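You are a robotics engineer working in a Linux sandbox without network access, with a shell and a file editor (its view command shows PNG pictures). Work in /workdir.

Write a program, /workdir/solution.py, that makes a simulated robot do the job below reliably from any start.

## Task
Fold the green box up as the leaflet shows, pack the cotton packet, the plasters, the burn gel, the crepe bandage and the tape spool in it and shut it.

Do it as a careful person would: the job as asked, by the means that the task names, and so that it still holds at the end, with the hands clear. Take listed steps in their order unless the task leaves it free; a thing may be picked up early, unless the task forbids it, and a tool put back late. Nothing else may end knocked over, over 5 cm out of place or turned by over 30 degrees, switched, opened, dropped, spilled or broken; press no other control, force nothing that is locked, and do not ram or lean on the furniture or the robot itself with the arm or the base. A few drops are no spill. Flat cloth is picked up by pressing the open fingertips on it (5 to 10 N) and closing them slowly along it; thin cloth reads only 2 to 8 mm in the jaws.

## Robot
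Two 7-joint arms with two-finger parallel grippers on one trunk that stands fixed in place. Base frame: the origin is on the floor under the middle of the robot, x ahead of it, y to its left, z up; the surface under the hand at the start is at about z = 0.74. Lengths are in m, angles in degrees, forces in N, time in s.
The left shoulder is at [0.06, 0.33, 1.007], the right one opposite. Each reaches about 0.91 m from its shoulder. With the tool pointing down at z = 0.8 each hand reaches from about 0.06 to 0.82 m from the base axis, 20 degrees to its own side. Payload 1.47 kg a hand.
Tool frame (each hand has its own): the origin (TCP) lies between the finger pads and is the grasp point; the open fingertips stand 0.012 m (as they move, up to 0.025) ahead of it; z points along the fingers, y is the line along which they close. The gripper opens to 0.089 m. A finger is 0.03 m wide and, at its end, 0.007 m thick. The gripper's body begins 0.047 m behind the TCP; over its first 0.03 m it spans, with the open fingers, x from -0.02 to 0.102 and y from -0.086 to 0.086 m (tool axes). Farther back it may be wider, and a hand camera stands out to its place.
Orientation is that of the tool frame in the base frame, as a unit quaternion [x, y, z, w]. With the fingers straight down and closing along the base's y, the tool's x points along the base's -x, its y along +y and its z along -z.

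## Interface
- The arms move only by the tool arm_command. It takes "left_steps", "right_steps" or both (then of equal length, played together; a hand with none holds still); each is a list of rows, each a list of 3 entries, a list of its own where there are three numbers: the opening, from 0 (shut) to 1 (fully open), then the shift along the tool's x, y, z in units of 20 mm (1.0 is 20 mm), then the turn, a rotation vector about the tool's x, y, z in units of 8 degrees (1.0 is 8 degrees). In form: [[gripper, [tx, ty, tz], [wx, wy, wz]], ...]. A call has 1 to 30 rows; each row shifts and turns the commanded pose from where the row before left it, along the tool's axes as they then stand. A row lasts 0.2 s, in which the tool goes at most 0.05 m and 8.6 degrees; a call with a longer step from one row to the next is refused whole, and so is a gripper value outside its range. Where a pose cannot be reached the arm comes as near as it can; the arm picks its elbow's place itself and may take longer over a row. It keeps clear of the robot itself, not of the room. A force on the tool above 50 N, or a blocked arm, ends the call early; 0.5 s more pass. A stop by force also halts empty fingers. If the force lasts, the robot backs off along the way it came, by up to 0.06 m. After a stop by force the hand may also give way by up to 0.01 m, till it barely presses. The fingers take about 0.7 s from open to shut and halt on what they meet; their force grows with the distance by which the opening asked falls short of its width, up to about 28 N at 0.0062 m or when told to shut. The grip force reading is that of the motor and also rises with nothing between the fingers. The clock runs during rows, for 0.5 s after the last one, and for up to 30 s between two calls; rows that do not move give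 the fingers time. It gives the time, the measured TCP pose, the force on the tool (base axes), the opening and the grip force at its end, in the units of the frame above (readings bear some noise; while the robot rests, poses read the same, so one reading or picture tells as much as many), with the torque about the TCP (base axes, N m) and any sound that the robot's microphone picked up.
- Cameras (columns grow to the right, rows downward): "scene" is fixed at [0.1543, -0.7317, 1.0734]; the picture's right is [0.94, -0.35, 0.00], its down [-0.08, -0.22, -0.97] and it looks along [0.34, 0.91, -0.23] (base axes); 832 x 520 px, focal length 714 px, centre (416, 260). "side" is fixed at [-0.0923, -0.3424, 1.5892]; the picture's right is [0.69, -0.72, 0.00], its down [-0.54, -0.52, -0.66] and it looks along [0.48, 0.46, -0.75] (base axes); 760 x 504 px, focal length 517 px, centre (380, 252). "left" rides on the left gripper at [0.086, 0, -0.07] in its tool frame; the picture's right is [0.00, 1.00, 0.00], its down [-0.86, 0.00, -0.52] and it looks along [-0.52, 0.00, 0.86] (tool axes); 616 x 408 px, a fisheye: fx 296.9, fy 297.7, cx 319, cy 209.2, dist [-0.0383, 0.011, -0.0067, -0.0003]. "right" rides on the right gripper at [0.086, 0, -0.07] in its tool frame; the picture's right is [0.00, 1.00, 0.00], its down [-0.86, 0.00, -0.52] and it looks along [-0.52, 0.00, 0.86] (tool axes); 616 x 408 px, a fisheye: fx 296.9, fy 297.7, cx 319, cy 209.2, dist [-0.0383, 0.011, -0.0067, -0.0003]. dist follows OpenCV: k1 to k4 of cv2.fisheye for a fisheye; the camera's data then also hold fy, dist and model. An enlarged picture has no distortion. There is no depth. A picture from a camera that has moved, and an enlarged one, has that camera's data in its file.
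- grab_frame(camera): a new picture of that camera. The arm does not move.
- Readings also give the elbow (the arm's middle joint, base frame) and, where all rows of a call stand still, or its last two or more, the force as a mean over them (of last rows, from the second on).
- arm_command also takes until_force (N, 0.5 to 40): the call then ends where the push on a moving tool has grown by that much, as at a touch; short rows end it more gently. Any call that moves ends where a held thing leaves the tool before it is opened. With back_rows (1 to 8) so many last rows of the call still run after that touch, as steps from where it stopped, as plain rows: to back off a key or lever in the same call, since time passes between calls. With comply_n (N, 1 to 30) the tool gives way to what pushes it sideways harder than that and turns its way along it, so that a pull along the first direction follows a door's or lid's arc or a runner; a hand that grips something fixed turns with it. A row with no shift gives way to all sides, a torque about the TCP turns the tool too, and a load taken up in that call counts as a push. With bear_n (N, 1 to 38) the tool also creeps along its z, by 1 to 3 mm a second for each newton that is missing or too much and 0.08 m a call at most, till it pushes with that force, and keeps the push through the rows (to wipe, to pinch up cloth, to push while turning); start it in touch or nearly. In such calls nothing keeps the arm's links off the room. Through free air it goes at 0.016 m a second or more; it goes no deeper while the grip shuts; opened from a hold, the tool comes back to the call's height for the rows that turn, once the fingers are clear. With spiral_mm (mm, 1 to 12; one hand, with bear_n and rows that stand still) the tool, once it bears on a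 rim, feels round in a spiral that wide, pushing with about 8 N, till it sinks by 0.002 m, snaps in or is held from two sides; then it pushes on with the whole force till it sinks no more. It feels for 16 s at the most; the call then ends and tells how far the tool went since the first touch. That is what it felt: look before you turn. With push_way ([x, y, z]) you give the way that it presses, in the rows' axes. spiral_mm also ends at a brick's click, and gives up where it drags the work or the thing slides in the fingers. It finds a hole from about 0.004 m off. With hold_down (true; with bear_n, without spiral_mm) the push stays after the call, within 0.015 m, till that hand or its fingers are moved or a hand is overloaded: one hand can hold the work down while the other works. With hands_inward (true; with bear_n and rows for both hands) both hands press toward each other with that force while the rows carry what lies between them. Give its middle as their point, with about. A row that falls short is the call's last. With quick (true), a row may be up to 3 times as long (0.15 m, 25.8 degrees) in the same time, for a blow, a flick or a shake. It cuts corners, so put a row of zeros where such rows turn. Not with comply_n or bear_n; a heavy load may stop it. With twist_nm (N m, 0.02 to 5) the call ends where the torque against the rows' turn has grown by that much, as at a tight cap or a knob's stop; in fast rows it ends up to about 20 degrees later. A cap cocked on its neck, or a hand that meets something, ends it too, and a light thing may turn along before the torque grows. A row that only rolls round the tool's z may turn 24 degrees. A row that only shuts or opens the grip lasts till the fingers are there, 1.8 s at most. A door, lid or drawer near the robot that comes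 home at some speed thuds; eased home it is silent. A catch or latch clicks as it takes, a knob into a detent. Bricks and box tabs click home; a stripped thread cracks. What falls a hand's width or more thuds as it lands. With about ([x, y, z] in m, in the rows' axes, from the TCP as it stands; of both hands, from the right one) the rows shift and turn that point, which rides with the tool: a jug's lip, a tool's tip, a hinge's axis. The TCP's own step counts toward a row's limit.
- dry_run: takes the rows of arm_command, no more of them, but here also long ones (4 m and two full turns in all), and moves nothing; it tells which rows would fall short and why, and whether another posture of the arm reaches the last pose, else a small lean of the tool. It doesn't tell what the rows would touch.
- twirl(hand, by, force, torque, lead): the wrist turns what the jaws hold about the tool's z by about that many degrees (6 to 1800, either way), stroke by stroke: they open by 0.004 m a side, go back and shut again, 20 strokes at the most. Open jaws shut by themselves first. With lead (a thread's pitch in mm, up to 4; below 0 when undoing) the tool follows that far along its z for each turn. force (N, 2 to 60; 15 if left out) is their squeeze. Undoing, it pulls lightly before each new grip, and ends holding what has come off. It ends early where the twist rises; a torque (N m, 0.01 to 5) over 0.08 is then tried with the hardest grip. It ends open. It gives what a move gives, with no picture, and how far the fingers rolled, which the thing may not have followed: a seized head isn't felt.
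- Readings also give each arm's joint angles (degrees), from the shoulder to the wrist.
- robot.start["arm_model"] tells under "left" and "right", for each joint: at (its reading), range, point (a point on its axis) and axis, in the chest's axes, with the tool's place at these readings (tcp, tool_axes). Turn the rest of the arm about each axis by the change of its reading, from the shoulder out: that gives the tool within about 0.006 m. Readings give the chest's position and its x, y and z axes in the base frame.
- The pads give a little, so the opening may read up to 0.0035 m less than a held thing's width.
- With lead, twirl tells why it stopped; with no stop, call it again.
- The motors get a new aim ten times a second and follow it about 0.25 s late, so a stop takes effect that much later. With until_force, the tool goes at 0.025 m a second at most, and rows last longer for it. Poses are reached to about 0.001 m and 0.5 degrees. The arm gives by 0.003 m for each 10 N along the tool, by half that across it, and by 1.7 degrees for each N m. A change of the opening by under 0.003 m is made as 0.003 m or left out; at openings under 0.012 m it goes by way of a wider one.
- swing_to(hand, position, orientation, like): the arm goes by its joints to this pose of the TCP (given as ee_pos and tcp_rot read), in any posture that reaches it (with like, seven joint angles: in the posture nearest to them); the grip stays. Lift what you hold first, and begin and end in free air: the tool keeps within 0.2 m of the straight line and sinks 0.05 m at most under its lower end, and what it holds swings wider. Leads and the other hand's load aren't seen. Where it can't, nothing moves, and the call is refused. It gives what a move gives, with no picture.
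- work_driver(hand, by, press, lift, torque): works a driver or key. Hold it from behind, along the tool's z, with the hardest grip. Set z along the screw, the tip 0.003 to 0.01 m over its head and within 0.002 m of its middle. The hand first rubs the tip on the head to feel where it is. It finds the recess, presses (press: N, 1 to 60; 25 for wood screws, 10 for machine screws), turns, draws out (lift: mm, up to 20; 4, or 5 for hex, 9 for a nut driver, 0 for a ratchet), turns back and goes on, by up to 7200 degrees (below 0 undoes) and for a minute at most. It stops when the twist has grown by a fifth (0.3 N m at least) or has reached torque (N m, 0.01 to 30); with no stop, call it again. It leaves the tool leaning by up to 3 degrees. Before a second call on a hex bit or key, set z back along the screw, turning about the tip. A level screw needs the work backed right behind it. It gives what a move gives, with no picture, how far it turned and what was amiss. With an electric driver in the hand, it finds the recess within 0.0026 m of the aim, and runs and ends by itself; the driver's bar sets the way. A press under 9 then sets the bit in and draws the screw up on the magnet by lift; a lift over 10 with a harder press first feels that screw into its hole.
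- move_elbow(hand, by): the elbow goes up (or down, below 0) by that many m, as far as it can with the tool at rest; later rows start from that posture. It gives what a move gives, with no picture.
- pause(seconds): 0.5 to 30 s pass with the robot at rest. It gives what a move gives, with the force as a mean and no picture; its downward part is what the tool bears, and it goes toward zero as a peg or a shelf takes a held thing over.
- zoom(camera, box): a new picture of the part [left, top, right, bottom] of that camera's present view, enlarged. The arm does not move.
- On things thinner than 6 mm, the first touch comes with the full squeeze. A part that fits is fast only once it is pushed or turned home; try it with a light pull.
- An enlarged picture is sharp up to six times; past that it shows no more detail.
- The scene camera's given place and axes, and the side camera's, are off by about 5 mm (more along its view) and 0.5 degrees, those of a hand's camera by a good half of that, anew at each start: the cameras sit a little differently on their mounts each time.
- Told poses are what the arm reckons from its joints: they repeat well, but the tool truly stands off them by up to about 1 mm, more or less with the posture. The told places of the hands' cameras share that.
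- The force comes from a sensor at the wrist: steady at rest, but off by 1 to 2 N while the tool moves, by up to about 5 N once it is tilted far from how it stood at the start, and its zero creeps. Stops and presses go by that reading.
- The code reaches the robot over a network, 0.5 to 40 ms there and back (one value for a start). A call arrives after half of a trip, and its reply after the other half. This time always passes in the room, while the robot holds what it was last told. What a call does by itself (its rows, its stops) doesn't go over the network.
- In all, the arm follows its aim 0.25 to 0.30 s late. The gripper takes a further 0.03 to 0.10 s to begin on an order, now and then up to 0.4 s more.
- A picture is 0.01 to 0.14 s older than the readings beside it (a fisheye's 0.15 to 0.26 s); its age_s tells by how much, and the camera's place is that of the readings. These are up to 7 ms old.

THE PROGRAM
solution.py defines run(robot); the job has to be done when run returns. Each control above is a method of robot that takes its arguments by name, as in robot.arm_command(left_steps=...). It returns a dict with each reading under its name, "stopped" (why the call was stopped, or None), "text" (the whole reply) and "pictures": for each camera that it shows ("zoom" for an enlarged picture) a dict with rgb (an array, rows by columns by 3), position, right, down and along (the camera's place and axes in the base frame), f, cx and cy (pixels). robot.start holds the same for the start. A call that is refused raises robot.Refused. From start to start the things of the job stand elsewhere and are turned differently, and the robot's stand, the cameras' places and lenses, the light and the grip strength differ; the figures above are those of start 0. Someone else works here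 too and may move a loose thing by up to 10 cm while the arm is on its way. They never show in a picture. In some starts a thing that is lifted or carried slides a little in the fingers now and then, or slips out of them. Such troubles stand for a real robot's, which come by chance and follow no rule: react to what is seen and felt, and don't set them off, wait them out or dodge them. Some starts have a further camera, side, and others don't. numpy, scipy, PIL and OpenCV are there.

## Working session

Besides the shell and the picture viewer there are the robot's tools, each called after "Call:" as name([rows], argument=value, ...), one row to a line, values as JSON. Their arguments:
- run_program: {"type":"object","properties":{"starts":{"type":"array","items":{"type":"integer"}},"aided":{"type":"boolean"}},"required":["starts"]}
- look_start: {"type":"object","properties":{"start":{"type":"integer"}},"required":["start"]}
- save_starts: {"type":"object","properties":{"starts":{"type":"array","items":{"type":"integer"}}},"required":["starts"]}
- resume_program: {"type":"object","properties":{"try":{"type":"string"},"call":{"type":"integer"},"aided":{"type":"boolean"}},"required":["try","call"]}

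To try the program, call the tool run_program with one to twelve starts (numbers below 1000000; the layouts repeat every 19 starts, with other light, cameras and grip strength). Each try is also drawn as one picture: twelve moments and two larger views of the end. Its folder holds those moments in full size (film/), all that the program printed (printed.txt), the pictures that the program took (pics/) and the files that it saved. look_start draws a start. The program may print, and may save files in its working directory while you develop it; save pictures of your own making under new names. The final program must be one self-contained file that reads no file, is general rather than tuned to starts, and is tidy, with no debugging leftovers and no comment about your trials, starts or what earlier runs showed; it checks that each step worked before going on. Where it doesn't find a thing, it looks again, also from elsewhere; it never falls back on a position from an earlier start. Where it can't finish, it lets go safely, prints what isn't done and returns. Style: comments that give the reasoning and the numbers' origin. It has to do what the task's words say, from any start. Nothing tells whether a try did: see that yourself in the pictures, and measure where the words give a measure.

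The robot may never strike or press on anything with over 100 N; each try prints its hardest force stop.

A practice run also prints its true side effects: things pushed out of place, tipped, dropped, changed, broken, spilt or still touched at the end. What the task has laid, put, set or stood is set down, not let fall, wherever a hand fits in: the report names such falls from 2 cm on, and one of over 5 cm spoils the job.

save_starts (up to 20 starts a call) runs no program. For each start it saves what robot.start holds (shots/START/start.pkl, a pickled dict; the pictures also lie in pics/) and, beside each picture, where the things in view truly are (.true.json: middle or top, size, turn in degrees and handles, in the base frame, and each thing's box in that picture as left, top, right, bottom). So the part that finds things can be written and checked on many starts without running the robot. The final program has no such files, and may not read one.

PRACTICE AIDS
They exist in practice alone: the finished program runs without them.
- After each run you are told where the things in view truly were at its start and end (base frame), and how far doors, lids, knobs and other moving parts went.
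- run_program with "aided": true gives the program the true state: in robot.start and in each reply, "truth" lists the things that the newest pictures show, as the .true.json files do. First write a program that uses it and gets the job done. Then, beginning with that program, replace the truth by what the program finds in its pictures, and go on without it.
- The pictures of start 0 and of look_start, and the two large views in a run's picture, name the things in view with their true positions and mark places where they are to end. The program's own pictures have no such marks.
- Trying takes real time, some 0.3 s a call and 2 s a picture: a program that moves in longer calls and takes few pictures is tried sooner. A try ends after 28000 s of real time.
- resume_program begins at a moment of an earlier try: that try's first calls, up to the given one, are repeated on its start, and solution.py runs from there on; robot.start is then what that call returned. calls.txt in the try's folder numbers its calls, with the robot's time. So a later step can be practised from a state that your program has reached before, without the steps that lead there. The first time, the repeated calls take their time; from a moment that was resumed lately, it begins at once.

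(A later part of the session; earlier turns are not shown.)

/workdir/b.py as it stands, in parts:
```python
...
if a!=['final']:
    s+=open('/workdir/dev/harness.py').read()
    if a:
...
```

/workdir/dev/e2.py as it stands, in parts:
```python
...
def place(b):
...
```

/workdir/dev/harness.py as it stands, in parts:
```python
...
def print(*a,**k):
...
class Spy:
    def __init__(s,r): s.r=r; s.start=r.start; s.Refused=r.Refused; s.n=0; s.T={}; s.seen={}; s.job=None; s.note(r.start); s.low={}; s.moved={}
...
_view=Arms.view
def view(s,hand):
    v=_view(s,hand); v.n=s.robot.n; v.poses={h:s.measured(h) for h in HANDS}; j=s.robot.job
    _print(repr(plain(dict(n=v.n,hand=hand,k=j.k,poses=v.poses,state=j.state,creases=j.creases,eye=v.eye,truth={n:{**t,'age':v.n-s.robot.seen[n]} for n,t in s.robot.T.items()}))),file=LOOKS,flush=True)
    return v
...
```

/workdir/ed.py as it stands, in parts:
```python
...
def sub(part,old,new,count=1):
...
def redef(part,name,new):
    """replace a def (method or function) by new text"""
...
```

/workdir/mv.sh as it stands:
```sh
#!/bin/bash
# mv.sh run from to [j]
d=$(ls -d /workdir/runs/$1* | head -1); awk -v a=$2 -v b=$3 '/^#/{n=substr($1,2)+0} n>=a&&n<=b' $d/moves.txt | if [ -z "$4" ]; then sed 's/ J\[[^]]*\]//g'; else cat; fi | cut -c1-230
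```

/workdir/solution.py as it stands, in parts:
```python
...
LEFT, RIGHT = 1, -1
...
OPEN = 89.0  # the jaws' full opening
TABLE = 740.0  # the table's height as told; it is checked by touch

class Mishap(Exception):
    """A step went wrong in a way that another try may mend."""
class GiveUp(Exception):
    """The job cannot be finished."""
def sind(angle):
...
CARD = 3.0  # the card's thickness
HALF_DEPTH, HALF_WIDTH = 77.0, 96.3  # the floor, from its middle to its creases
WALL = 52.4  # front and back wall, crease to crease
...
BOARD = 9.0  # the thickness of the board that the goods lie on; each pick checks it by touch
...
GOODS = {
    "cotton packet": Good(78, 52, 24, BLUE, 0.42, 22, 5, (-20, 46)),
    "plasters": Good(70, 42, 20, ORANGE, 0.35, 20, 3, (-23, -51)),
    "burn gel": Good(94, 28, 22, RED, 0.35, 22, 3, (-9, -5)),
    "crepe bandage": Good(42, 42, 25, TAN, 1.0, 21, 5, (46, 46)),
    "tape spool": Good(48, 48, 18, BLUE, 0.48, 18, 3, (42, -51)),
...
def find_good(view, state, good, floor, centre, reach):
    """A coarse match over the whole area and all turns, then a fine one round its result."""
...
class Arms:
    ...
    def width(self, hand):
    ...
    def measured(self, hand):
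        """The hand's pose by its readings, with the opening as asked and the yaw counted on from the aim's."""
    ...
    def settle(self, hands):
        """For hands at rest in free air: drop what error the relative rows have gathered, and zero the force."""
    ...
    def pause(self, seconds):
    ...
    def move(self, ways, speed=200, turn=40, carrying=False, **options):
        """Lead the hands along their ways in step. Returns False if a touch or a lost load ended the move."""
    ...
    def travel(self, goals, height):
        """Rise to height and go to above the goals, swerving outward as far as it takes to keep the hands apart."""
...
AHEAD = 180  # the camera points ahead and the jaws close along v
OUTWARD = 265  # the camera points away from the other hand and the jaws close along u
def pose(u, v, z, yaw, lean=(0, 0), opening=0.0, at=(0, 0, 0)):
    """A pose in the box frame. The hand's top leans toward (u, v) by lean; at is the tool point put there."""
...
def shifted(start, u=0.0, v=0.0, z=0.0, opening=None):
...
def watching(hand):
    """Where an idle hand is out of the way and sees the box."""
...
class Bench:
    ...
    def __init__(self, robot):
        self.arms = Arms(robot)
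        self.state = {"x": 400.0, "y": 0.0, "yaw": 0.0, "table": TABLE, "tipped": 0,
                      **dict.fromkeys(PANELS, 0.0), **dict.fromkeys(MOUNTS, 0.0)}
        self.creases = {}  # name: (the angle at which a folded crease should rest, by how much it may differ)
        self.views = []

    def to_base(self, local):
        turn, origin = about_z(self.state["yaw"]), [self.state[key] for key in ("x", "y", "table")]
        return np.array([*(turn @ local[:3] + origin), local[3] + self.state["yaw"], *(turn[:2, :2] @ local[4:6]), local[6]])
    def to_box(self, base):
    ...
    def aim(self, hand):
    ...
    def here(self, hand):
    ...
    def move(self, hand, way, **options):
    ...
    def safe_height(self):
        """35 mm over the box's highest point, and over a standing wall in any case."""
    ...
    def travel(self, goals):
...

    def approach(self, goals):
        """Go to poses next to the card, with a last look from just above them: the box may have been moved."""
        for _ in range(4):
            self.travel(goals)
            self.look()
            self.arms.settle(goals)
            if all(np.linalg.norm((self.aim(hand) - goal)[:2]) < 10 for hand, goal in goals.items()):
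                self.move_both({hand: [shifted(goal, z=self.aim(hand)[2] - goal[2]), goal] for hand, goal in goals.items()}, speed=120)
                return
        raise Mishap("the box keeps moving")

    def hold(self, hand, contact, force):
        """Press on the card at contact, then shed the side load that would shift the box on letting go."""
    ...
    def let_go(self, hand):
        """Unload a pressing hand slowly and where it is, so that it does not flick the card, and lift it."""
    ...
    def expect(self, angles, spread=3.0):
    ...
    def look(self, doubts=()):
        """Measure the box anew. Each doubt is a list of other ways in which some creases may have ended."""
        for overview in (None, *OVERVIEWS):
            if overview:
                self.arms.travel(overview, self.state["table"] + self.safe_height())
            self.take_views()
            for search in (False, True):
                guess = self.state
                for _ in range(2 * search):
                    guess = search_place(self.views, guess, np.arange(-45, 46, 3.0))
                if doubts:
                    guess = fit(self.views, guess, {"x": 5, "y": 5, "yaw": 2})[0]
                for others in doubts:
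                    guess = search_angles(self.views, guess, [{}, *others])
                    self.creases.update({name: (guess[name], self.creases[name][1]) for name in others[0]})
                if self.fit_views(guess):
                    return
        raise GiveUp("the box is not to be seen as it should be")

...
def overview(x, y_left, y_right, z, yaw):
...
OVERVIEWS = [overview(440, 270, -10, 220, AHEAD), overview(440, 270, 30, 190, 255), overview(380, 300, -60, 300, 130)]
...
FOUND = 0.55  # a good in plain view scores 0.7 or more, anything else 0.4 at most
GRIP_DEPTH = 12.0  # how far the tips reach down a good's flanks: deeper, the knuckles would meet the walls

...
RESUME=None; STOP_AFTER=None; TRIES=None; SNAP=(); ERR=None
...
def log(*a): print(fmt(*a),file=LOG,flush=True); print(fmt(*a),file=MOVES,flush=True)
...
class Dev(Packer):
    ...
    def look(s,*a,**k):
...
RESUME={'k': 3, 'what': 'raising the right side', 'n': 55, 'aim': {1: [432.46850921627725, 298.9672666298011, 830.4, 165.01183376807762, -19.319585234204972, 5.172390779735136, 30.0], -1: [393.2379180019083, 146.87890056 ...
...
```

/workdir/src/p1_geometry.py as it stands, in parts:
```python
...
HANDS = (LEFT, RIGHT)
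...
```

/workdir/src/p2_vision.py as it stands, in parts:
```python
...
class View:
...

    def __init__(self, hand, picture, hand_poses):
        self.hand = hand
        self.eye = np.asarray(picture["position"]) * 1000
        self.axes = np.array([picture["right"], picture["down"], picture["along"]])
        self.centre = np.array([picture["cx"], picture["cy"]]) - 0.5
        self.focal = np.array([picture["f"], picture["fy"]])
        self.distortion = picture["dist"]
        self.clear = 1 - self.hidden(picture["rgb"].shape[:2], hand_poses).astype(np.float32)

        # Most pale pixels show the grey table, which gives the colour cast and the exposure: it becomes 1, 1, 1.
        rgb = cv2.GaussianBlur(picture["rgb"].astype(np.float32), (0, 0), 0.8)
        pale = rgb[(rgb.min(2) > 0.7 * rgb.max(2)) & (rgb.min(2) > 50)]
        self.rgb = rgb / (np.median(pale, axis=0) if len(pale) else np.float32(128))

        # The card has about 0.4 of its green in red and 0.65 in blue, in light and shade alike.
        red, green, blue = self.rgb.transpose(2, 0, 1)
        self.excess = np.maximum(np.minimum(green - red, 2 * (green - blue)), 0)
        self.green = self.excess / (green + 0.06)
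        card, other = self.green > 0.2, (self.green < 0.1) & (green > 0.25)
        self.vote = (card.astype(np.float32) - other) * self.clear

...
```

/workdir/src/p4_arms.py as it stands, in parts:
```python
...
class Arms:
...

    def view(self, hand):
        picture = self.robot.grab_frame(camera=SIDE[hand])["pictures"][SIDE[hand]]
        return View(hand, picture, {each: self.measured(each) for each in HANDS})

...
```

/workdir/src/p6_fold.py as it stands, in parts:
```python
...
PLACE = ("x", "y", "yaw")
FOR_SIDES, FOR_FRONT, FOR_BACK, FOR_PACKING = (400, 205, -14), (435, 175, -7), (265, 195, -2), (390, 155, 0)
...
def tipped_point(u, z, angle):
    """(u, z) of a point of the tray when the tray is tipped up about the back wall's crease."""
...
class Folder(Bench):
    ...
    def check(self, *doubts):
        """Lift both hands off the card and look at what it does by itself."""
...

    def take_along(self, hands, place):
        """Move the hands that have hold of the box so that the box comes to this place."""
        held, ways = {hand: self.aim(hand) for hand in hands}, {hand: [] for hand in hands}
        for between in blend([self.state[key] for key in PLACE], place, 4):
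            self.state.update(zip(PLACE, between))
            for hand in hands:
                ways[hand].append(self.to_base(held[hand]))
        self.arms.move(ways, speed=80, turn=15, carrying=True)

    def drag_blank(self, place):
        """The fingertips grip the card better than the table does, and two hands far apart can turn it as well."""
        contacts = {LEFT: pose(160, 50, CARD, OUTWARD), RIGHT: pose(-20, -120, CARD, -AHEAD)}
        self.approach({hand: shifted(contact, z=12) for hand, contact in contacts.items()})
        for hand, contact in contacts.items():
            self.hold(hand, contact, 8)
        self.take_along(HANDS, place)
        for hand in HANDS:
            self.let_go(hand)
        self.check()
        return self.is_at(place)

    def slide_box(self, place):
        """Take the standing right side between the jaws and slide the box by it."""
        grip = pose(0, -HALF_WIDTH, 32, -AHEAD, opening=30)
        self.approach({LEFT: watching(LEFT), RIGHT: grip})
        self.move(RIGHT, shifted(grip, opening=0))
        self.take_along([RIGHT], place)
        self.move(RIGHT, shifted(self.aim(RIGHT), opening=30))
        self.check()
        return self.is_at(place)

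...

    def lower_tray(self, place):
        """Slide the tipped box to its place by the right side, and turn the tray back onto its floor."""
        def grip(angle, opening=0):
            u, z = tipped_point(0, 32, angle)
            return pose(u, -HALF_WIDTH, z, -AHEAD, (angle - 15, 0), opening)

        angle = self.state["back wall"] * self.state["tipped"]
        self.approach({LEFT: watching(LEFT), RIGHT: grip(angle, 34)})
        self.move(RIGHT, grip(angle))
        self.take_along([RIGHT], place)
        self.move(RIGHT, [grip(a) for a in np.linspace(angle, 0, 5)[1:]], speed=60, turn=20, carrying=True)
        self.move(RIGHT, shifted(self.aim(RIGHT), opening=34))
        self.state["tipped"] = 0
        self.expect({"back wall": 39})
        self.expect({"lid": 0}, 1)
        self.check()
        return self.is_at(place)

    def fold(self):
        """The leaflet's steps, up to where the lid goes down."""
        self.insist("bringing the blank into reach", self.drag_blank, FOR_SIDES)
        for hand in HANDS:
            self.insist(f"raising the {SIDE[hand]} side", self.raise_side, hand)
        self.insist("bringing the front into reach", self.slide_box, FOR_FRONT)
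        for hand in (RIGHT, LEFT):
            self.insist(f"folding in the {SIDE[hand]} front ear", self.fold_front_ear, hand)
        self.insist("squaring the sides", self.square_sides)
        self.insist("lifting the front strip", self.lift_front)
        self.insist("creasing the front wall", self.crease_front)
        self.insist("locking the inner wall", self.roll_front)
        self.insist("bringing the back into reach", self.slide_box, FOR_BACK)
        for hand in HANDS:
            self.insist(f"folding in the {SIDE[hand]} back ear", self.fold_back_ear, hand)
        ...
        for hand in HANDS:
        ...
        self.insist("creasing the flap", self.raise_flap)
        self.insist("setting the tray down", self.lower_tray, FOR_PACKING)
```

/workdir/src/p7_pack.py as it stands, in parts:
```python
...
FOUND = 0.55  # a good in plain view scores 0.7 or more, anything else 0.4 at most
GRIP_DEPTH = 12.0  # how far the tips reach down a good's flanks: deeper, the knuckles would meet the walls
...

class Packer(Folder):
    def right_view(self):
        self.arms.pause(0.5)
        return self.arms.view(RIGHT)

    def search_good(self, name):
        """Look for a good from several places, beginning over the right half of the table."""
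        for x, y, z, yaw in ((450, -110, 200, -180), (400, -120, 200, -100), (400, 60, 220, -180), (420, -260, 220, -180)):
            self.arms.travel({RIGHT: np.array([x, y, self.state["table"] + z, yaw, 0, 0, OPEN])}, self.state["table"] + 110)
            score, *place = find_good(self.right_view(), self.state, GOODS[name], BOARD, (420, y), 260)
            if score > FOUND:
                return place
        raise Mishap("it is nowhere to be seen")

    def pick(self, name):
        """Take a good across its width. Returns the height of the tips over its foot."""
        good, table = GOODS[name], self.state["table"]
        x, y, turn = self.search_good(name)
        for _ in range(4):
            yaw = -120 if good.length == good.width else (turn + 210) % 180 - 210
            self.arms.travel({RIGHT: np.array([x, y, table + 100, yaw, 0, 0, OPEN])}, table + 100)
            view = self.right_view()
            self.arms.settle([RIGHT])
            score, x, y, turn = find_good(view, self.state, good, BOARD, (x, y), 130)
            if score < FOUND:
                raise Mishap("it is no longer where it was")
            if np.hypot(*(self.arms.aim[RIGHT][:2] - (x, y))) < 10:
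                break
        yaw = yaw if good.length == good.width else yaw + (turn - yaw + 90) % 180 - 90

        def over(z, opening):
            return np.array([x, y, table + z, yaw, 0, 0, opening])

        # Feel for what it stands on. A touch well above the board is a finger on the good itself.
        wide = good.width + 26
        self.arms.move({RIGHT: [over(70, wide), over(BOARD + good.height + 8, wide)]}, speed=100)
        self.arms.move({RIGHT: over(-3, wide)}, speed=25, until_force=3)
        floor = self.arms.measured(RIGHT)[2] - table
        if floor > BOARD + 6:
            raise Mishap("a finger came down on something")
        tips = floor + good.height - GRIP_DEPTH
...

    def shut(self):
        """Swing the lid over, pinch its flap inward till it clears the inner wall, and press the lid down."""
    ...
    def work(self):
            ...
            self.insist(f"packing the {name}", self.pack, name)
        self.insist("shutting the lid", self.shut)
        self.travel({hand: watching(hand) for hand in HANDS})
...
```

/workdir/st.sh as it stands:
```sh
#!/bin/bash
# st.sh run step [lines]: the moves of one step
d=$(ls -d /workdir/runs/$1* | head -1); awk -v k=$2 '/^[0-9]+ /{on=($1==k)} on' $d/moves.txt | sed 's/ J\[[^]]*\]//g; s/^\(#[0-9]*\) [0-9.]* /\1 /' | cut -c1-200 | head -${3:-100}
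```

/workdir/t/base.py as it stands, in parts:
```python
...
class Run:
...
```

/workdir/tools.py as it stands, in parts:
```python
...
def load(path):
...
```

View /tmp/a.png

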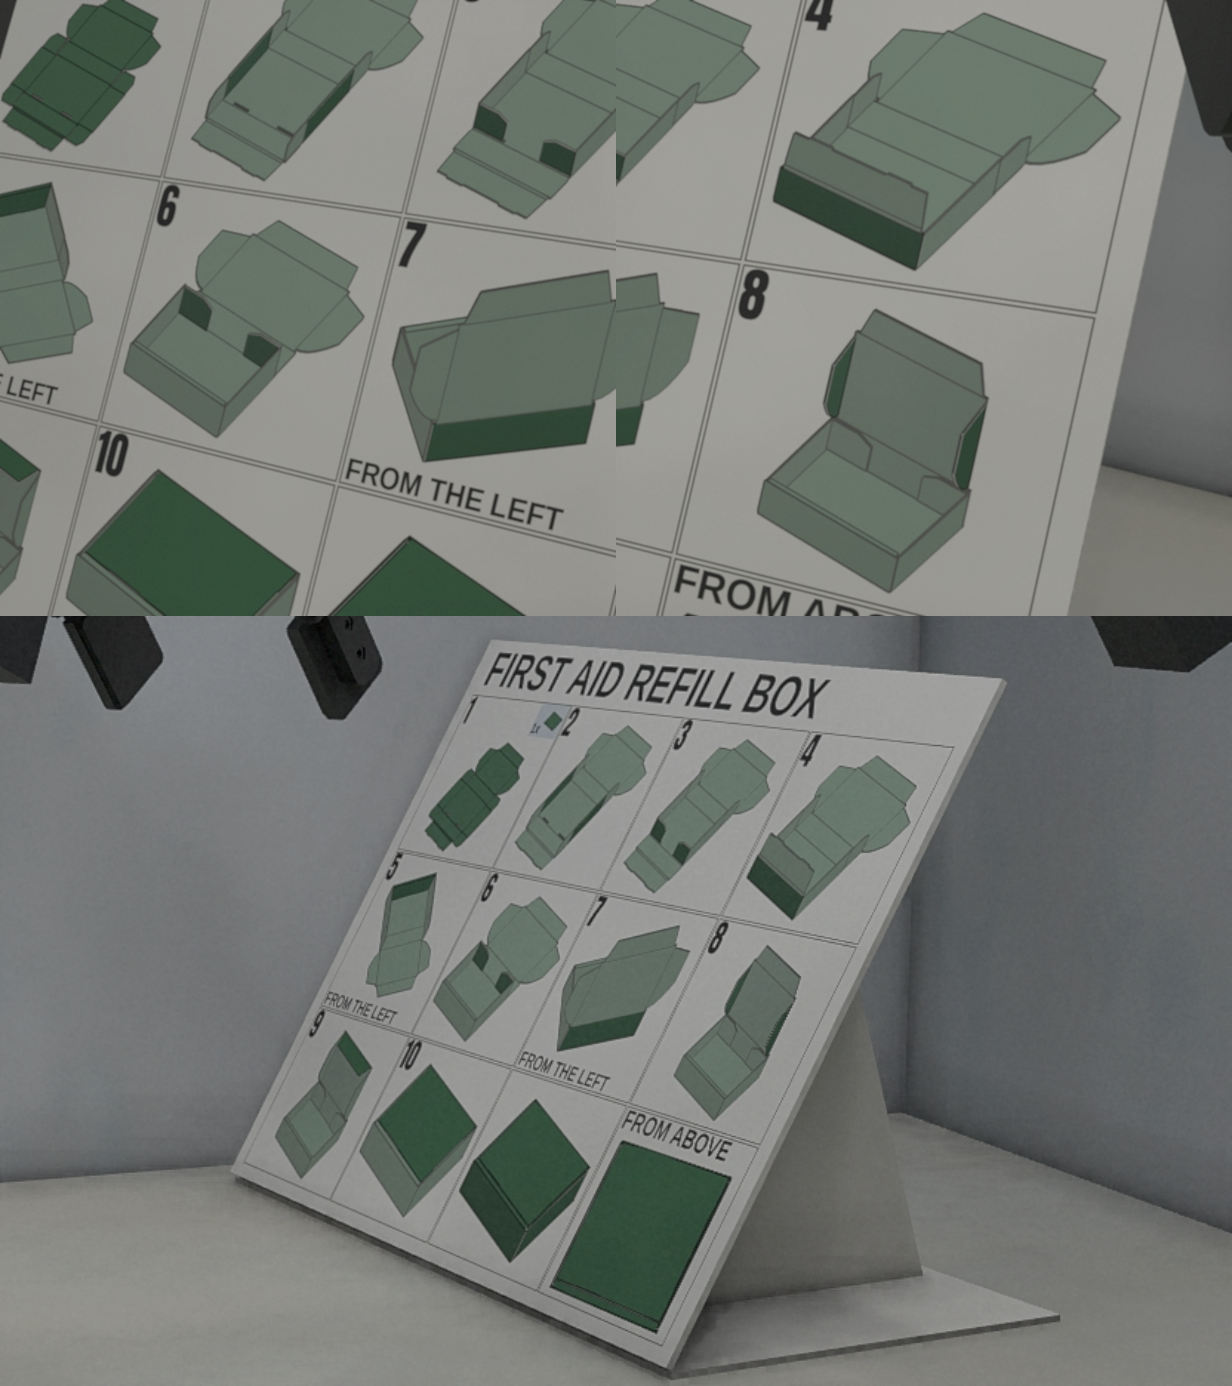

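```bash
cd /workdir; python3 - <<'E'
import glob
for d in sorted(glob.glob('runs/07[46]*')):
    print(d[5:],' '.join(f"{r['k']}:{r['extra']['state']['x']:.0f},{r['extra']['state']['y']:.0f},{r['extra']['state']['yaw']:.0f}" for r in map(eval,open(d+'/steps.txt')) if r['k'] in (2,3,4,5,7,9,10,11,12,14,15,17,18,19,24)))
E
./st.sh 076_start9 3 30; ./mv.sh 076_start5 440 470 j | cut -c1-170
```

```text
074_start2 2:399,197,-12 3:400,197,-12 4:403,200,-12 5:435,174,-7 7:436,175,-7
074_start3 2:400,206,-16 3:399,205,-16 4:404,208,-16 5:434,175,-7 7:433,176,-7 9:439,178,-7 10:443,180,-7 11:445,181,-7 12:264,199,-3 14:267,199,-2 15:270,198,-2 17:268,196,-2 18:266,195,-2 19:390,154,-0 24:390,154,-0
074_start4 2:403,203,-15 3:403,203,-16 4:406,207,-16 5:436,175,-7 7:435,173,-7 9:441,176,-8 10:447,178,-8 11:449,181,-7 12:264,197,-3 14:266,196,-2 15:267,196,-2 17:267,196,-1 18:265,195,-1 19:390,154,-0 24:390,154,-0
076_start10 2:403,201,-12 3:404,201,-12 4:406,204,-12 5:435,175,-7 7:437,177,-7 9:440,178,-7 10:442,179,-7
076_start5 2:406,199,-15 3:408,198,-15 4:411,202,-15 5:436,176,-7 7:438,177,-7 9:441,178,-7 10:442,179,-7 11:444,180,-7 12:264,195,-2 14:267,196,-2 15:268,196,-2 17:267,196,-2 18:268,194,-1 19:390,154,0 24:390,154,0
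076_start6 2:399,200,-14 3:402,199,-14 4:403,203,-14 5:435,176,-7 7:438,176,-7 9:443,178,-7 10:444,180,-7
076_start7 2:397,198,-13 3:399,198,-13 4:401,201,-13 5:435,175,-7 7:438,176,-7 9:443,177,-7 10:444,178,-7
076_start8 2:402,198,-14 3:404,198,-14 4:405,200,-14 5:436,175,-7 7:438,175,-7 9:444,177,-8 10:445,178,-8 11:447,178,-8 12:263,194,-2 14:266,195,-2 15:267,196,-2 17:267,196,-2 18:267,194,-1 19:391,153,-0 24:391,153,-0
076_start9 2:405,201,-15 3:407,200,-15 4:425,240,-19 5:435,175,-7 7:438,175,-7 9:443,176,-7 10:444,177,-7 11:447,178,-7 12:265,195,-2 14:267,196,-2 15:268,197,-2 17:267,196,-2 18:267,194,-1 19:390,153,0 24:390,153,0
3 raising the right side #55 t82
#56 L [0.1,36.1,90] F [0.1,-0.2,-0.2] g0.0/18.0 R [0.2,-113.5,90.8] F [-0.6,-0.6,-0.6] g88.5/0.0 
  look 59 [406,201,-15] q0.96 err [-2,-0.3,-0.3]
#60 L [0.1,34.6,20.1] F [0.1,-0.1,0] g0.0/17.9 R [-0.3,-112.9,17] F [-0.2,-0.1,0.4] g88.5/0.1 
#61 L [1.6,34.7,7.3] F [-6.1,-1.3,19.8] g0.0/18.1 
#62 L [1.7,34.7,7.2] F [-4.7,-1,28.2] g0.0/18.2 
#63 L [1.6,34.7,7.2] F [0.7,-0.6,23] g0.0/18.0 
#64 L [1.6,34.6,7.1] F [-3,-0.5,29] g0.0/18.1 
#65 other [-2.8,-0.4,28.5] R [0.7,-104.3,2.3] F [0.2,-6.7,0.1] g88.9/0.7 
#66 other [-2.8,0,28.8] R [0.9,-104.1,4.1] F [0.1,-8.8,-0.3] g88.9/1.5 
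#67 other [-2.8,0.2,28.9] R [0.8,-103.3,9.1] F [-0.1,-10.1,-0.9] g89.3/0.8 RS=8 
#68 other [-3,0.2,28.7] R [0.9,-101.3,17.9] F [0.2,-9.8,-0.8] g89.3/1.6 RS=18 
#69 other [-2.6,0.8,28.2] R [1,-96.7,27.3] F [0.2,-11.3,2.4] g89.3/1.6 RS=29 
#70 other [-2.7,1.3,28.5] R [0.7,-92,34] F [-0.7,-12.4,5.1] g89.3/1.1 RS=38 
#71 other [-2.9,0.7,28.8] R [0.1,-112.6,9.8] F [-0.4,0,0.2] g88.5/0.1 RS=15 
#72 other [-1.6,0.5,3.5] R [0.1,-49.8,33.3] F [0.8,0.2,3.6] g30.4/0.1 RS=131 box [414,212,0,-16] row 17 (left hand): the force on the tool passed its limit 
>> Trouble with raising the right side: stopped in row 17 (left hand): the force on the tool passed its limit at 50 N (the readings are from after the stop); the commanded pose is now the measured one
#73 L [2.9,36.4,7.8] F [0.9,0,2.3] g11.8/0.0 R [0.1,-49.6,32.7] F [0.1,-0.2,4] g43.3/0.6 RS=127 
#74 L [2.3,36.9,89.9] F [0,-0.1,0] g12.2/0.1 R [0.3,-49.8,88.3] F [0.3,1,0.7] g42.6/0.0 RS=71 box [423,237,1,-18] 
#75 L [0.4,35.6,89.6] F [-0.1,-0.1,-0.1] g0.0/18.0 R [0.6,-114,89.3] F [-0.4,0.5,-0.1] g88.9/0.1 
  look 78 [421,237,-18] q0.95 err [-2.2,0.3,-0.4] LFE=-42(-35) RS=72(71)
#79 L [-0.5,34.9,90.1] F [0.7,0.3,0] g0.0/17.8 R [0.8,-113.5,90.2] F [0.3,0.1,0.1] g88.9/0.0 
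  look 82 [422,237,-19] q0.94 err [-1.7,0,-0.6] LFE=-35(-35)
#83 L [0.6,35.5,20] F [-0.3,0,0] g0.0/17.7 R [-0.2,-113.6,17.5] F [0.2,-0.3,0.3] g88.9/0.1 
#84 L [1,35.7,7.1] F [-8.3,-3,21.4] g0.0/18.0 
#85 L [1,35.8,6.9] F [-3.3,-1.9,24.9] g0.0/18.0 
#86 L [1,35.8,6.9] F [-2.1,-1.3,26.1] g0.0/17.9 
#87 other [-1.3,2.2,24.4] R [1.1,-49.6,23] F [0,-13.5,9.3] g33.8/5.3 RS=148 RFE=-29 RBE=-29 box [426,240,0,-18] 
#89 other [-1.6,1.9,25.3] R [0.2,-102.3,68.9] F [0.5,0.8,0.7] g30.4/0.1 RS=91 
#90 L [2.1,38.3,31.5] F [-0.5,-0.3,0.2] g0.0/18.3 
#440 638.3 R [41.3,-52,17.1] F [0.2,0.5,1.6] g51.6/0.6 J[68,35,-21,103,17,45,37] 
#441 639.6 R [40.4,-51.4,86.6] F [0.1,0.1,0] g51.6/0.1 J[69,28,-23,101,14,53,40] 
#442 640.6 R [-0.2,0.4,129.7] F [0.1,0.1,0.1] g88.8/0.1 J[74,28,-22,95,12,59,48] 
  placed tape spool 0.8999999761581421 [41.9,-52.5,-190.4]
24 shutting the lid #444 t642
#445 644.4 L [209.3,5.4,202.3] F [0.4,0.4,0] g54.8/0.0 J[0,55,40,41,-21,114,117] R [-85.9,-81.2,202.5] F [-0.3,0.4,0.2] g0.0/18.7 J[90,-24,-32,158,23,1,32] 
  look 448 [391,155,0] q0.92 err [-0.7,0.2,0.1] RW=95(91)
#449 647.8 L [208.2,4.9,109.6] F [0,-0.2,0.4] g54.8/0.1 J[-6,56,41,58,-22,99,118] R [-84.6,-81.3,79.2] F [-0.1,-0.5,0] g0.0/18.3 J[158,-31,-101,160,20,-30,23] 
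JOINT 450 right [166,-37,-110,159,18,-36,19]
#450 649.1 R [-83.9,-80.9,54.9] F [-2.1,-4,11.9] g0.0/17.9 J[166,-37,-110,159,18,-36,19] 
#451 649.9 R [-84.3,-80.8,54.2] F [-1.3,-3.5,22.7] g0.0/19.2 J[166,-38,-111,159,18,-38,19] 
#452 650.7 R [-84.6,-80.8,54.1] F [-1.7,0.6,24.5] g0.0/18.5 J[166,-38,-111,159,17,-38,19] 
#453 657.0 L [-64.4,4.9,120.3] F [1.5,0.5,0.8] g79.9/0.8 J[-24,-29,53,149,30,60,96] other [-1.5,0.2,24.6] LID=59 
#454 658.2 L [-49.1,4.8,115] F [0.3,-0.1,1.2] g79.9/0.2 J[-28,-23,56,146,26,59,98] other [-1.8,0.2,24.4] 
#455 662.5 L [-40.5,4.9,74.1] F [-2.3,-0.2,1.8] g44.0/1.0 J[3,-29,42,174,-1,8,136] other [-1.5,0.6,24.4] LID=78 FLAP=99 
#456 664.5 L [-70.7,5,55.8] F [0.6,0.4,0.7] g79.7/0.1 J[14,-14,21,160,9,33,116] other [-1.8,0.2,24.5] LID=93 FLAP=87 
#458 672.2 L [-70.9,5.2,82.1] F [0.6,0.3,0.3] g79.7/0.1 J[14,-19,20,159,10,39,115] other [-1.5,0.1,24.3] 
#459 674.4 R [-84.9,-79.9,79.4] F [-0.2,-0.3,-0.5] g0.0/18.4 J[158,-31,-101,160,20,-30,22] 
#460 675.4 L [-70.9,5,91.2] F [0.3,0.1,0.4] g79.7/0.1 J[14,-21,20,158,11,42,115] R [-84.5,-80,90.6] F [-0.2,-0.3,0] g0.0/18.0 J[154,-28,-96,160,21,-27,23] 
  look 463 [393,156,0] q0.99 err [0.7,-0.2,0] BW=88 LID=92(93) FLAP=88(87) RW=90(90)
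#464 680.8 L [80,200.3,170.1] F [0.3,0.1,0.2] g30.5/0.0 J[10,-8,-14,131,-2,57,-2] R [80.1,-199.4,170.6] F [-0.1,-0.5,0.2] g30.8/0.0 J[93,16,-63,112,16,61,23] BW=88 RBE=90
>> The box is folded,packed and shut.
end 464 real 938
```

```bash
cd /workdir; python3 - <<'E'
import pickle,glob
s=pickle.load(open('shots/3/start.pkl','rb')); print(list(s)); print(s['text'][:300])
import json,numpy as np
for d in sorted(glob.glob('shots/*'),key=lambda d:int(d[6:])):
    s=pickle.load(open(d+'/start.pkl','rb')); print(d[6:],s['chest position'][2],end='; ')
E
grep -h placed runs/07[46]*/log.txt | awk '{print $2,substr($(NF-1),1,4),$NF}' | sort | tr '\n' ';'; cat t/base.py t/goods1.py
```

```text
['stopped', 'text', 'clock', 'left_ee_pos', 'left_tcp_rot', 'left_force', 'left_wrist_torque', 'left_grip_width', 'left_grasp_force', 'left_joint angles', 'left_elbow', 'right_ee_pos', 'right_tcp_rot', 'right_force', 'right_wrist_torque', 'right_grip_width', 'right_grasp_force', 'right_joint angles', 'right_elbow', 'chest position', 'chest axes', 'pictures', 'arm_model']
clock: 0.0
left_ee_pos: [0.4077, 0.2189, 1.0364]
left_tcp_rot: [0.002, 1.0, 0.0, 0.0]
left_force: [0.0, 0.0, 0.0]
left_wrist_torque: [0.0, 0.0, 0.0]
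left_grip_width: 0.0889
left_grasp_force: 0.0
left_joint angles: [37.5, -23.2, -16.5, 127.2, -6.6, 75.2, -156.3]
left_elbow: [0.0141, 0.3841, 1.296]
ri
0 1.0071; 1 1.007; 2 1.0071; 3 1.0069; 4 1.0071; 5 1.007; 6 1.0069; 7 1.0069; 8 1.0072; 9 1.0071; 10 1.0069; 11 1.0071; 12 1.007; 13 1.0071; 14 1.0071; 15 1.0069; 16 1.0071; 17 1.0071; 18 1.0069; burn 0.80 [-7.2,-4.8,-180];burn 0.89 [-6.9,-3.8,-180];burn 0.89 [-8.7,-5.5,-179.9];cotton 0.60 [-19.5,48.2,-180.9];cotton 0.69 [-17.7,48.7,-180.3];cotton 0.69 [-20.2,49.6,-180.2];crepe 0.80 [48.6,45.6,-189.9];crepe 0.89 [45.2,46,-190.4];crepe 0.89 [46,45.3,-190];placed -4.4 -179.59];placed -4.8 -179.51];placed -50. -179.88];placed -51. -189.59];placed -52. -179.43];placed -54. -189.51];placed 44.8 -189.51];placed 45.3 -189.59];placed 48.5 -180.26];placed 49.0 -180.51];plasters 0.80 [-21.2,-50.6,-179.7];plasters 0.80 [-21.9,-52.3,-179.3];plasters 0.89 [-20.3,-51.7,-179.4];tape 0.80 [42.3,-51.7,-189.9];tape 0.80 [42.4,-52,-190];tape 0.89 [41.9,-52.5,-190.4];import glob,json,pickle,time,sys,os
for f in sorted(glob.glob('/workdir/src/p*.py')): exec(compile(open(f).read(),f,'exec'))
np.set_printoptions(precision=1,suppress=True,linewidth=200)
def rpose(s,h):
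    n=SIDE[h]; A=Rotation.from_quat(s[n+'_tcp_rot']).as_matrix(); g=s[n+'_grip_width']*1000
    return np.r_[np.array(s[n+'_ee_pos'])*1000+A[:,2]*tip_lead(g),0,0,0,g]
def state0(): return {'x':400,'y':100,'yaw':0,'table':TABLE,'tipped':0,**dict.fromkeys(PANELS,0.),**dict.fromkeys(MOUNTS,0.)}
def startviews(n):
    s=pickle.load(open(f'/workdir/shots/{n}/start.pkl','rb')); T={}
    for f in glob.glob(f'/workdir/shots/{n}/pics/*.true.json'):
        d=json.load(open(f))
        for t in (d if isinstance(d,list) else d.get('things',d)):
            if 'centre' in t: T[t['name']]={**T.get(t['name'],{}),**t}
    hp={h:rpose(s,h) for h in HANDS}
    return [View(h,s['pictures'][SIDE[h]],hp) for h in HANDS],T,s
def draw(v,st,k=2):
    im=np.clip(v.rgb*170,0,255).astype(np.uint8); im[v.clear<.5]=im[v.clear<.5]//2+np.array([50,0,50],np.uint8)
    im=cv2.resize(im,None,fx=k,fy=k,interpolation=cv2.INTER_CUBIC); o=v.outlines(st)
    for p in np.split(o,PANEL_ENDS[:-1]): cv2.polylines(im,[np.round(((p+.5)*k-.5)*8).astype(np.int32)],True,(255,255,0),1,cv2.LINE_AA,3)
    pc,n,pl,f=match_edges(v,st,5); m=edge_middles(o)[pc]
    for a,b,ok in zip(m,pl,f): cv2.circle(im,tuple(np.round((b+.5)*k-.5).astype(int).tolist()),2,(0,0,255) if ok and np.linalg.norm(a-b)<2 else (255,0,0),-1)
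    return im[...,::-1]
class Run:
    def __init__(s,name):
        s.d=sorted(glob.glob(f'/workdir/runs/{name}*'))[0]; s.L={r['n']:r for r in map(eval,open(s.d+'/looks.txt'))}
        s.P=[(f,json.load(open(f))) for f in sorted(glob.glob(s.d+'/pics/*[tf]t.json')+glob.glob(s.d+'/pics/*right.json')) if '000_' not in f]
        s.P.sort(key=lambda x:int(os.path.basename(x[0]).split('_')[0])); s.F={}; i=0
        for n,r in s.L.items():
            while np.abs(np.array(s.P[i][1]['position'])*1000-r['eye']).max()>0.3: i+=1
            s.F[n]=s.P[i]; i+=1
    def view(s,n):
        f,j=s.F[n]; r=s.L[n]
        return View(r['hand'],{**j,'rgb':cv2.imread(f[:-4]+'png')[...,::-1]},{h:np.array(p) for h,p in r['poses'].items()})
    def pairs(s): return [n for n in s.L if n-1 in s.L and s.L[n]['hand']==-1 and s.L[n-1]['hand']==1]
    def err(s,n,st):
        T=s.L[n]['truth']; fr=panel_frames(st); E=[fr['floor'][1]-np.array(T['green box']['centre'])*1000] if T['green box']['age']<4 else []
        for k in ('back wall','front wall','left side','right side')[:1 if st['tipped'] else 4]:
            t=T.get('green box '+k)
            if t and t['age']<4 and 'pivot' in t: E.append(fr[k][0][:,:2]@PANELS[k][1]+fr[k][1]-np.array(t['pivot'])*1000)
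        return np.r_[np.mean(E,0)[:2],st['yaw']-T['green box']['yaw']-90]
exec(open('/workdir/t/base.py').read())
for n in range(19):
    vs,T,s=startviews(n); st=search_place(vs,state0(),np.arange(-40,40,5.)); b=T['green box']; st.update(x=b['centre'][0]*1000,y=b['centre'][1]*1000); st,q=fit(vs,st,{'x':.3,'y':.3,'yaw':3,**MOUNTS}); v=vs[1]; out=[]; t0=time.time()
    for k,g in GOODS.items():
        t=T[k]; sc,x,y,a=find_good(v,st,g,BOARD,(430,-60),300)
        out.append(f"{sc:.2f}({x-t['centre'][0]*1000:.0f},{y-t['centre'][1]*1000:.0f}"+(f",{a-t['yaw']:.0f})" if g.length>g.width else ")"))
    print(n,*out,round(time.time()-t0,1))
```

```bash
cd /workdir; cat > /tmp/x.py <<'E'
exec(open('/workdir/t/base.py').read())
for nm in ('076_start8','076_start5','074_start3'):
    R=Run(nm); out=[]
    for n,r in R.L.items():
        if r['hand']==-1 and (r['k']>=18 or n<60):
            rgb=cv2.GaussianBlur(cv2.imread(R.F[n][0][:-4]+'png')[...,::-1].astype(np.float32),(0,0),.8)
            pale = rgb[(rgb.min(2) > 0.7 * rgb.max(2)) & (rgb.min(2) > 50)]
            out.append(f"{n}:{np.median(pale[:,1]):.0f}/{rgb.mean():.0f}")
    print(nm,*out)
R=Run('076_start8'); print([ (n,os.path.basename(R.F[n][0])) for n in R.L if 366<n<384])
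E
python3 /tmp/x.py; ls runs/076_start8/pics | wc -l; ls runs/07[0-3]* -d
```

```text
076_start8 6:138/95 10:116/64 14:126/78 18:114/70 31:125/77 35:121/83 55:114/74 59:133/84 344:119/72 353:134/89 357:126/88 360:127/98 368:143/101 371:132/101 382:124/72 385:134/95 388:149/110 399:128/77 402:145/103 405:128/91 416:133/81 419:140/100 422:136/104 430:150/108 433:142/109 441:130/93 444:135/104 455:131/80 458:127/90 461:132/95 472:141/87 476:134/98 491:127/88
076_start5 6:118/80 10:100/58 14:101/60 18:102/63 29:115/70 33:93/59 53:97/61 57:102/61 349:98/60 358:112/75 362:111/78 365:112/81 376:111/65 379:117/83 382:122/90 393:106/63 396:116/83 399:104/73 410:113/69 413:111/80 416:123/91 427:112/69 430:118/85 433:124/87 444:115/71 448:103/75 463:102/72
074_start3 3:113/87 9:105/67 13:105/65 17:101/57 32:106/63 36:92/59 56:97/61 345:103/61 354:113/71 358:109/72 361:110/85 367:113/59 374:112/61 377:113/76 380:117/86 386:110/58 393:114/63 396:111/74 399:111/76 405:112/58 412:116/66 415:107/73 418:119/91 424:110/54 431:111/63 434:119/81 437:109/77 443:107/55 450:107/61 454:104/74 458:112/73 462:102/72 478:87/59
[(368, '411_right.json'), (371, '414_right.json'), (382, '426_right.json')]
214
runs/070_start2
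runs/071_start2
runs/072_start2
runs/073_start2
```

```bash
cd /workdir; python3 - <<'E'
from ed import *
sub('p2','def __init__(self, hand, picture, hand_poses):','def __init__(self, hand, picture, hand_poses, grey=None):')
sub('p2','''        self.rgb = rgb / (np.median(pale, axis=0) if len(pale) else np.float32(128))
''','''        self.grey = grey if grey is not None else np.median(pale, axis=0) if len(pale) else np.float32(128)
        self.rgb = rgb / self.grey
''')
sub('p4','def view(self, hand):','def view(self, hand, grey=None):')
sub('p4','for each in HANDS})','for each in HANDS}, grey)')
sub('dev/harness.py','''def view(s,hand):
    v=_view(s,hand);''','''def view(s,hand,grey=None):
    v=_view(s,hand,grey);''')
sub('t/base.py','def view(s,n):','def view(s,n,grey=None):')
sub('t/base.py',"r['poses'].items()})","r['poses'].items()},grey)")
E
cat > /tmp/x.py <<'E'
exec(open('/workdir/t/base.py').read())
for nm in ('070','071','072','073'):
    try: R=Run(nm)
    except Exception as e: print(nm,e); continue
    print(nm,[(n,r['k'],round(r['poses'][-1][2]-740),round(r['poses'][-1][6])) for n,r in R.L.items() if r['k']>=19 and r['hand']==-1])
E
python3 /tmp/x.py
```

```text
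070 []
071 []
072 [Errno 2] No such file or directory: '/workdir/runs/072_start2/looks.txt'
073 [Errno 2] No such file or directory: '/workdir/runs/073_start2/looks.txt'
```

```bash
cd /workdir; python3 - <<'E'
from ed import *
sub('p1',"TABLE = 740.0  # the table's height as told; it is checked by touch","TABLE = 740.0  # the table's height as told")
# ---- bench
sub('p5','''        self.views = []
''','''        self.views = []
        self.place = None  # (x, y, yaw) where the box should be for the present step
        self.loaded = False  # whether the right hand carries a good
''')
sub('p5','''    def approach(self, goals):
        """Go to poses next to the card, with a last look from just above them: the box may have been moved."""
        for _ in range(4):
            self.travel(goals)
            self.look()
            self.arms.settle(goals)
''','''    def is_in_place(self, slack=1.0):
        """Whether the box is where it should be. The arms' reach leaves about 20 mm and 6 degrees of play."""
        x, y, yaw = self.place
        return np.hypot(self.state["x"] - x, self.state["y"] - y) < 20 * slack and abs(self.state["yaw"] - yaw) < 6 * slack

    def approach(self, goals, anywhere=False):
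        """Go to poses next to the card, with a last look from just above them: the box may have been moved."""
        for _ in range(4):
            self.travel(goals)
            self.look()
            self.arms.settle(goals)
            if not (anywhere or self.is_in_place()):
                raise Mishap("the box has been moved")
''')
sub('p5','''        for overview in (None, *OVERVIEWS):
            if overview:
                self.arms.travel(overview, self.state["table"] + self.safe_height())
''','''        for overview in (None, *OVERVIEWS):
            if overview:
                self.arms.travel({LEFT: overview[LEFT]} if self.loaded else overview, self.state["table"] + self.safe_height())
''')
# ---- folder
redef('p6','insist','''
    def insist(self, what, step, *arguments, tries=4):
        """Repeat a step, which returns whether its result is right, till it is."""
        for _ in range(tries):
            try:
                if step != self.bring and not self.is_in_place():
                    self.bring(self.place)
                if step(*arguments):
                    return
                print(f"Not right yet: {what}.")
            except Mishap as mishap:
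                print(f"Trouble with {what}: {mishap}")
                self.withdraw()
        raise GiveUp(f"{what} failed")
''')
redef('p6','is_at','''
    def bring(self, place):
        """Move the box to a place, by its right side once that stands."""
        self.place = place
        return self.slide_box() if self.state["right side"] > 80 else self.drag_blank()
''')
sub('p6','''    def take_along(self, hands, place):
        """Move the hands that have hold of the box so that the box comes to this place."""''','''    def take_along(self, hands):
        """Move the hands that have hold of the box so that the box comes to its place."""''')
sub('p6','for key in PLACE], place, 4)','for key in PLACE], self.place, 4)')
redef('p6','drag_blank','''
    def drag_blank(self):
        """The fingertips grip the card better than the table does, and two hands far apart can turn it as well."""
        contacts = {LEFT: pose(160, 50, CARD, OUTWARD), RIGHT: pose(-20, -120 if self.state["right side"] < 5 else -20, CARD, -AHEAD)}
        self.approach({hand: shifted(contact, z=12) for hand, contact in contacts.items()}, anywhere=True)
        for hand, contact in contacts.items():
            self.hold(hand, contact, 8)
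        self.take_along(HANDS)
        for hand in HANDS:
            self.let_go(hand)
        self.check()
        return self.is_in_place(0.6)
''')
redef('p6','slide_box','''
    def slide_box(self, lower=False):
        """Slide the box to its place by its standing right side; with lower, turn a tipped tray back onto its floor."""
        def grip(angle, opening=0):
            u, z = tipped_point(0, 32, angle)  # on a tipped tray the hand leans 15 degrees less, to keep its camera off the lid
            return pose(u, -HALF_WIDTH, z, -AHEAD, (angle - 15 * self.state["tipped"], 0), opening)

        tip = self.state["back wall"] * self.state["tipped"]
        self.approach({LEFT: watching(LEFT), RIGHT: grip(tip, 32)}, anywhere=True)
        self.move(RIGHT, grip(tip))
        self.take_along([RIGHT])
        if lower and tip:
            self.move(RIGHT, [grip(a) for a in np.linspace(tip, 0, 5)[1:]], speed=60, turn=20, carrying=True)
            self.state["tipped"] = 0
            self.expect({"back wall": 39})
            self.expect({"lid": 0}, 1)
        self.move(RIGHT, shifted(self.aim(RIGHT), opening=32))
        self.check()
        return self.is_in_place(0.5)
''')
s=open('src/p6_fold.py').read()
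a=s.index('    def lower_tray'); b=s.index('    def fold(self)')
s=s[:a]+s[b:]
s=s.replace('self.drag_blank, FOR','self.bring, FOR').replace('self.slide_box, FOR','self.bring, FOR')
s=s.replace('''        self.insist("setting the tray down", self.lower_tray, FOR_PACKING)''','''        self.insist("setting the tray down", self.bring, FOR_PACKING, True)''')
s=s.replace('def bring(self, place):','def bring(self, place, lower=False):').replace('return self.slide_box() if','return self.slide_box(lower) if')
open('src/p6_fold.py','w').write(s)

# ---- packer
s=open('src/p7_pack.py').read()
a=s.index('class Packer'); b=s.index('    def shut(self)')
s=s[:a]+'''class Packer(Folder):
    grey = None  # the table's colour in the right camera; too little of the table shows in its close views

    def look_down(self, x, y, z, yaw):
        """The right camera's view from that high over a place on the table."""
        table = self.state["table"]
        self.arms.travel({RIGHT: np.array([x, y, table + z, yaw, 0, 0, OPEN])}, table + HOVER)
        self.arms.pause(0.5)
        self.arms.settle([RIGHT])
        view = self.arms.view(RIGHT, self.grey)
        self.grey = view.grey
        return view

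    def in_box(self, x, y, turn):
        return self.to_box(np.array([x, y, 0, turn, 0, 0, 0]))[[0, 1, 3]]

    def search_good(self, good):
        """Look for a good over the right half of the table, in the box, and from further places."""
        over_box = self.state["x"], self.state["y"], 130, self.state["yaw"] - AHEAD
        for x, y, z, yaw in ((450, -110, 200, -180), over_box, (400, -120, 200, -100), (360, 40, 220, -180), (420, -260, 220, -180)):
            score, *place = find_good(self.look_down(x, y, z, yaw), self.state, good, BOARD, (420, y), 260)
            log("  search", score, np.array(place))
            if score > FOUND:
                return place
        raise Mishap("it is nowhere to be seen")

    def straddle(self, good, place, spare, round_yaw):
        """Bring the open jaws down on both sides of a good. Returns the pose at its foot, or None if they met something."""
        def over(z):
            if good.length > good.width:
                yaw = (turn + 210) % 180 - 210 if last_yaw is None else last_yaw + (turn - last_yaw + 90) % 180 - 90
            else:
                yaw = self.state["yaw"] - AHEAD if inside else round_yaw
            return np.array([x, y, self.state["table"] + z, yaw, 0, 0, good.width + (min(spare, 8) if inside else spare)])

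        (x, y, turn), last_yaw = place, None
        inside = (np.abs(self.in_box(*place)[:2]) < (HALF_DEPTH, HALF_WIDTH)).all()
        floor = CARD if inside else BOARD
        for _ in range(4):
            last_yaw = over(0)[3]
            view = self.look_down(x, y, HOVER, last_yaw)
            score, x, y, turn = find_good(view, self.state, good, floor, (x, y), 130)
            log("  hover", score, np.array([x, y, turn]))
            if score < FOUND:
                raise Mishap("it is no longer where it was")
            off = over(0) - self.arms.aim[RIGHT]
            if np.hypot(*off[:2]) < 10 and abs(off[3]) < 10:
                break
            last_yaw = None

        # Feel for what it stands on. A touch well above that is a finger on a good.
        self.arms.move({RIGHT: [over(85), over(WALL + 15)]}, speed=100)
        self.arms.move({RIGHT: over(-3)}, speed=25, until_force=3)
        touch = self.arms.measured(RIGHT)[2] - self.state["table"]
        if touch > floor + 6:
            return None
        if touch < floor - 5:  # it stands on the bare table, so its top is farther from the camera than thought
            _, x, y, turn = find_good(view, self.state, good, 0, (x, y), 20)
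        return over(touch)

    def pick(self, good):
        """Take a good across its width. Returns the pose in which it was taken."""
        for spare, round_yaw in ((26, -120), (14, -180), (10, -70)):  # narrower, and from another side, if it is cramped
            foot = self.straddle(good, self.search_good(good), spare, round_yaw)
            if foot is not None:
                grip = shifted(self.to_box(foot), z=good.height - GRIP_DEPTH)
                openings = np.linspace(grip[6], good.width - good.give, 5)
                self.move(RIGHT, [shifted(grip, opening=opening) for opening in (*openings, *openings[[-1, -1]])])
                self.loaded = True
                return self.aim(RIGHT)
        raise Mishap("the fingers find no room beside it")

    def carry(self, way):
        if not self.move(RIGHT, way, speed=150, carrying=True):
            self.loaded = False
            raise Mishap("it slipped out of the fingers")

    def lower(self, z):
        """Lower the load till it stands, which it should with the tips at z. Returns by how much too early it did."""
        self.move(RIGHT, shifted(self.aim(RIGHT), z=z - 4 - self.aim(RIGHT)[2]), speed=20, carrying=True, until_force=3)
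        return self.here(RIGHT)[2] - z

    def release(self):
        self.loaded = False
        self.move(RIGHT, shifted(self.aim(RIGHT), opening=self.aim(RIGHT)[6] + 8))  # the lanes leave room for no more
        self.move(RIGHT, shifted(self.aim(RIGHT), z=HOVER - self.aim(RIGHT)[2]), speed=100)

    def withdraw(self):
        if self.loaded:
            self.lower(4)
            self.release()
        super().withdraw()

    def stowed(self):
        """The names of the goods that lie in their places, near enough to leave room for the others and the lid."""
        view, names = self.look_down(self.state["x"], self.state["y"], 130, self.state["yaw"] - AHEAD), []
        for name, good in GOODS.items():
            score, *place = find_good(view, self.state, good, CARD, self.to_base(pose(*good.slot, 0, 0))[:2], 30)
            u, v, turn = self.in_box(*place)
            swing = abs(sind(turn)) * good.length / 2 * (good.length > good.width)
            log("  stowed?", name, int(100 * score), np.array([u - good.slot[0], v - good.slot[1], swing]))
            if score > FOUND and abs(u - good.slot[0]) < 5 and abs(v - good.slot[1]) + swing < 8:
                names.append(name)
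        return names

    def pack(self, name):
        """Carry a good just over the others to the box, lift it over the wall and set it down in its place."""
        def holding(u, v, foot):
            return pose(u, v, foot + good.height - GRIP_DEPTH, -AHEAD, opening=taken[6])

        good = GOODS[name]
        taken = self.pick(good)
        low, high, beside = 45, WALL + CARD + 12, -HALF_WIDTH - good.width / 2 - 20
        if taken[1] < beside - 20:
            self.carry([shifted(taken, z=low - BOARD), holding(-10, beside - 30, low)])
            self.look()
            self.inhand(good, low)
            self.carry([holding(-10, beside, high), holding(*good.slot, high)])
        else:
            self.carry([shifted(taken, z=high - CARD), holding(*good.slot, high)])
        if self.lower(holding(0, 0, CARD)[2]) > GRIP_DEPTH:  # sooner than sagging in the jaws could explain
            self.carry([holding(*good.slot, high), shifted(taken, z=high - CARD)])
            raise Mishap("it did not go into its place")
        self.release()
        return name in self.stowed()

    def inhand(self, good, foot):
        view = self.arms.view(RIGHT, self.grey)
        r = [find_good(view, self.state, good, foot + dz, self.arms.aim[RIGHT][:2], 20) for dz in (0, -5)]
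        log("  inhand", *[np.array([100 * a[0], *(self.in_box(*a[1:])[:2] - self.here(RIGHT)[:2])]) for a in r])

    def tidy(self):
        """Setting one good down may have pushed another: put right what is out of place."""
        strays = [name for name in GOODS if name not in self.stowed()]
        if strays:
            self.pack(strays[0])
        return not strays

'''+s[b:]
s=s.replace('''        self.insist("shutting the lid"''','''        self.insist("checking the packed goods", self.tidy)
        self.insist("shutting the lid"''')
s=s.replace("strays = [name for name in GOODS if name not in self.stowed()]","stowed = self.stowed()\n        strays = [name for name in GOODS if name not in stowed]")
open('src/p7_pack.py','w').write(s)
E
python3 b.py 076_start8 18; cat >> solution.py <<'E'
RESUME['extra']['place']=(265,195,-2)
E
```

```text
/workdir/runs/076_start8 setting the tray down call 340
```

```bash
cd /workdir; python3 - <<'E'
from ed import *
sub('p7','''GRIP_DEPTH = 12.0''','''HOVER = 100.0  # the tips' height for a close look and for empty ways
GRIP_DEPTH = 12.0''')
E
python3 b.py 076_start8 18; cat >> solution.py <<'E'
RESUME['extra']['place']=(265,195,-2)
E
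```

```text
/workdir/runs/076_start8 setting the tray down call 340
```

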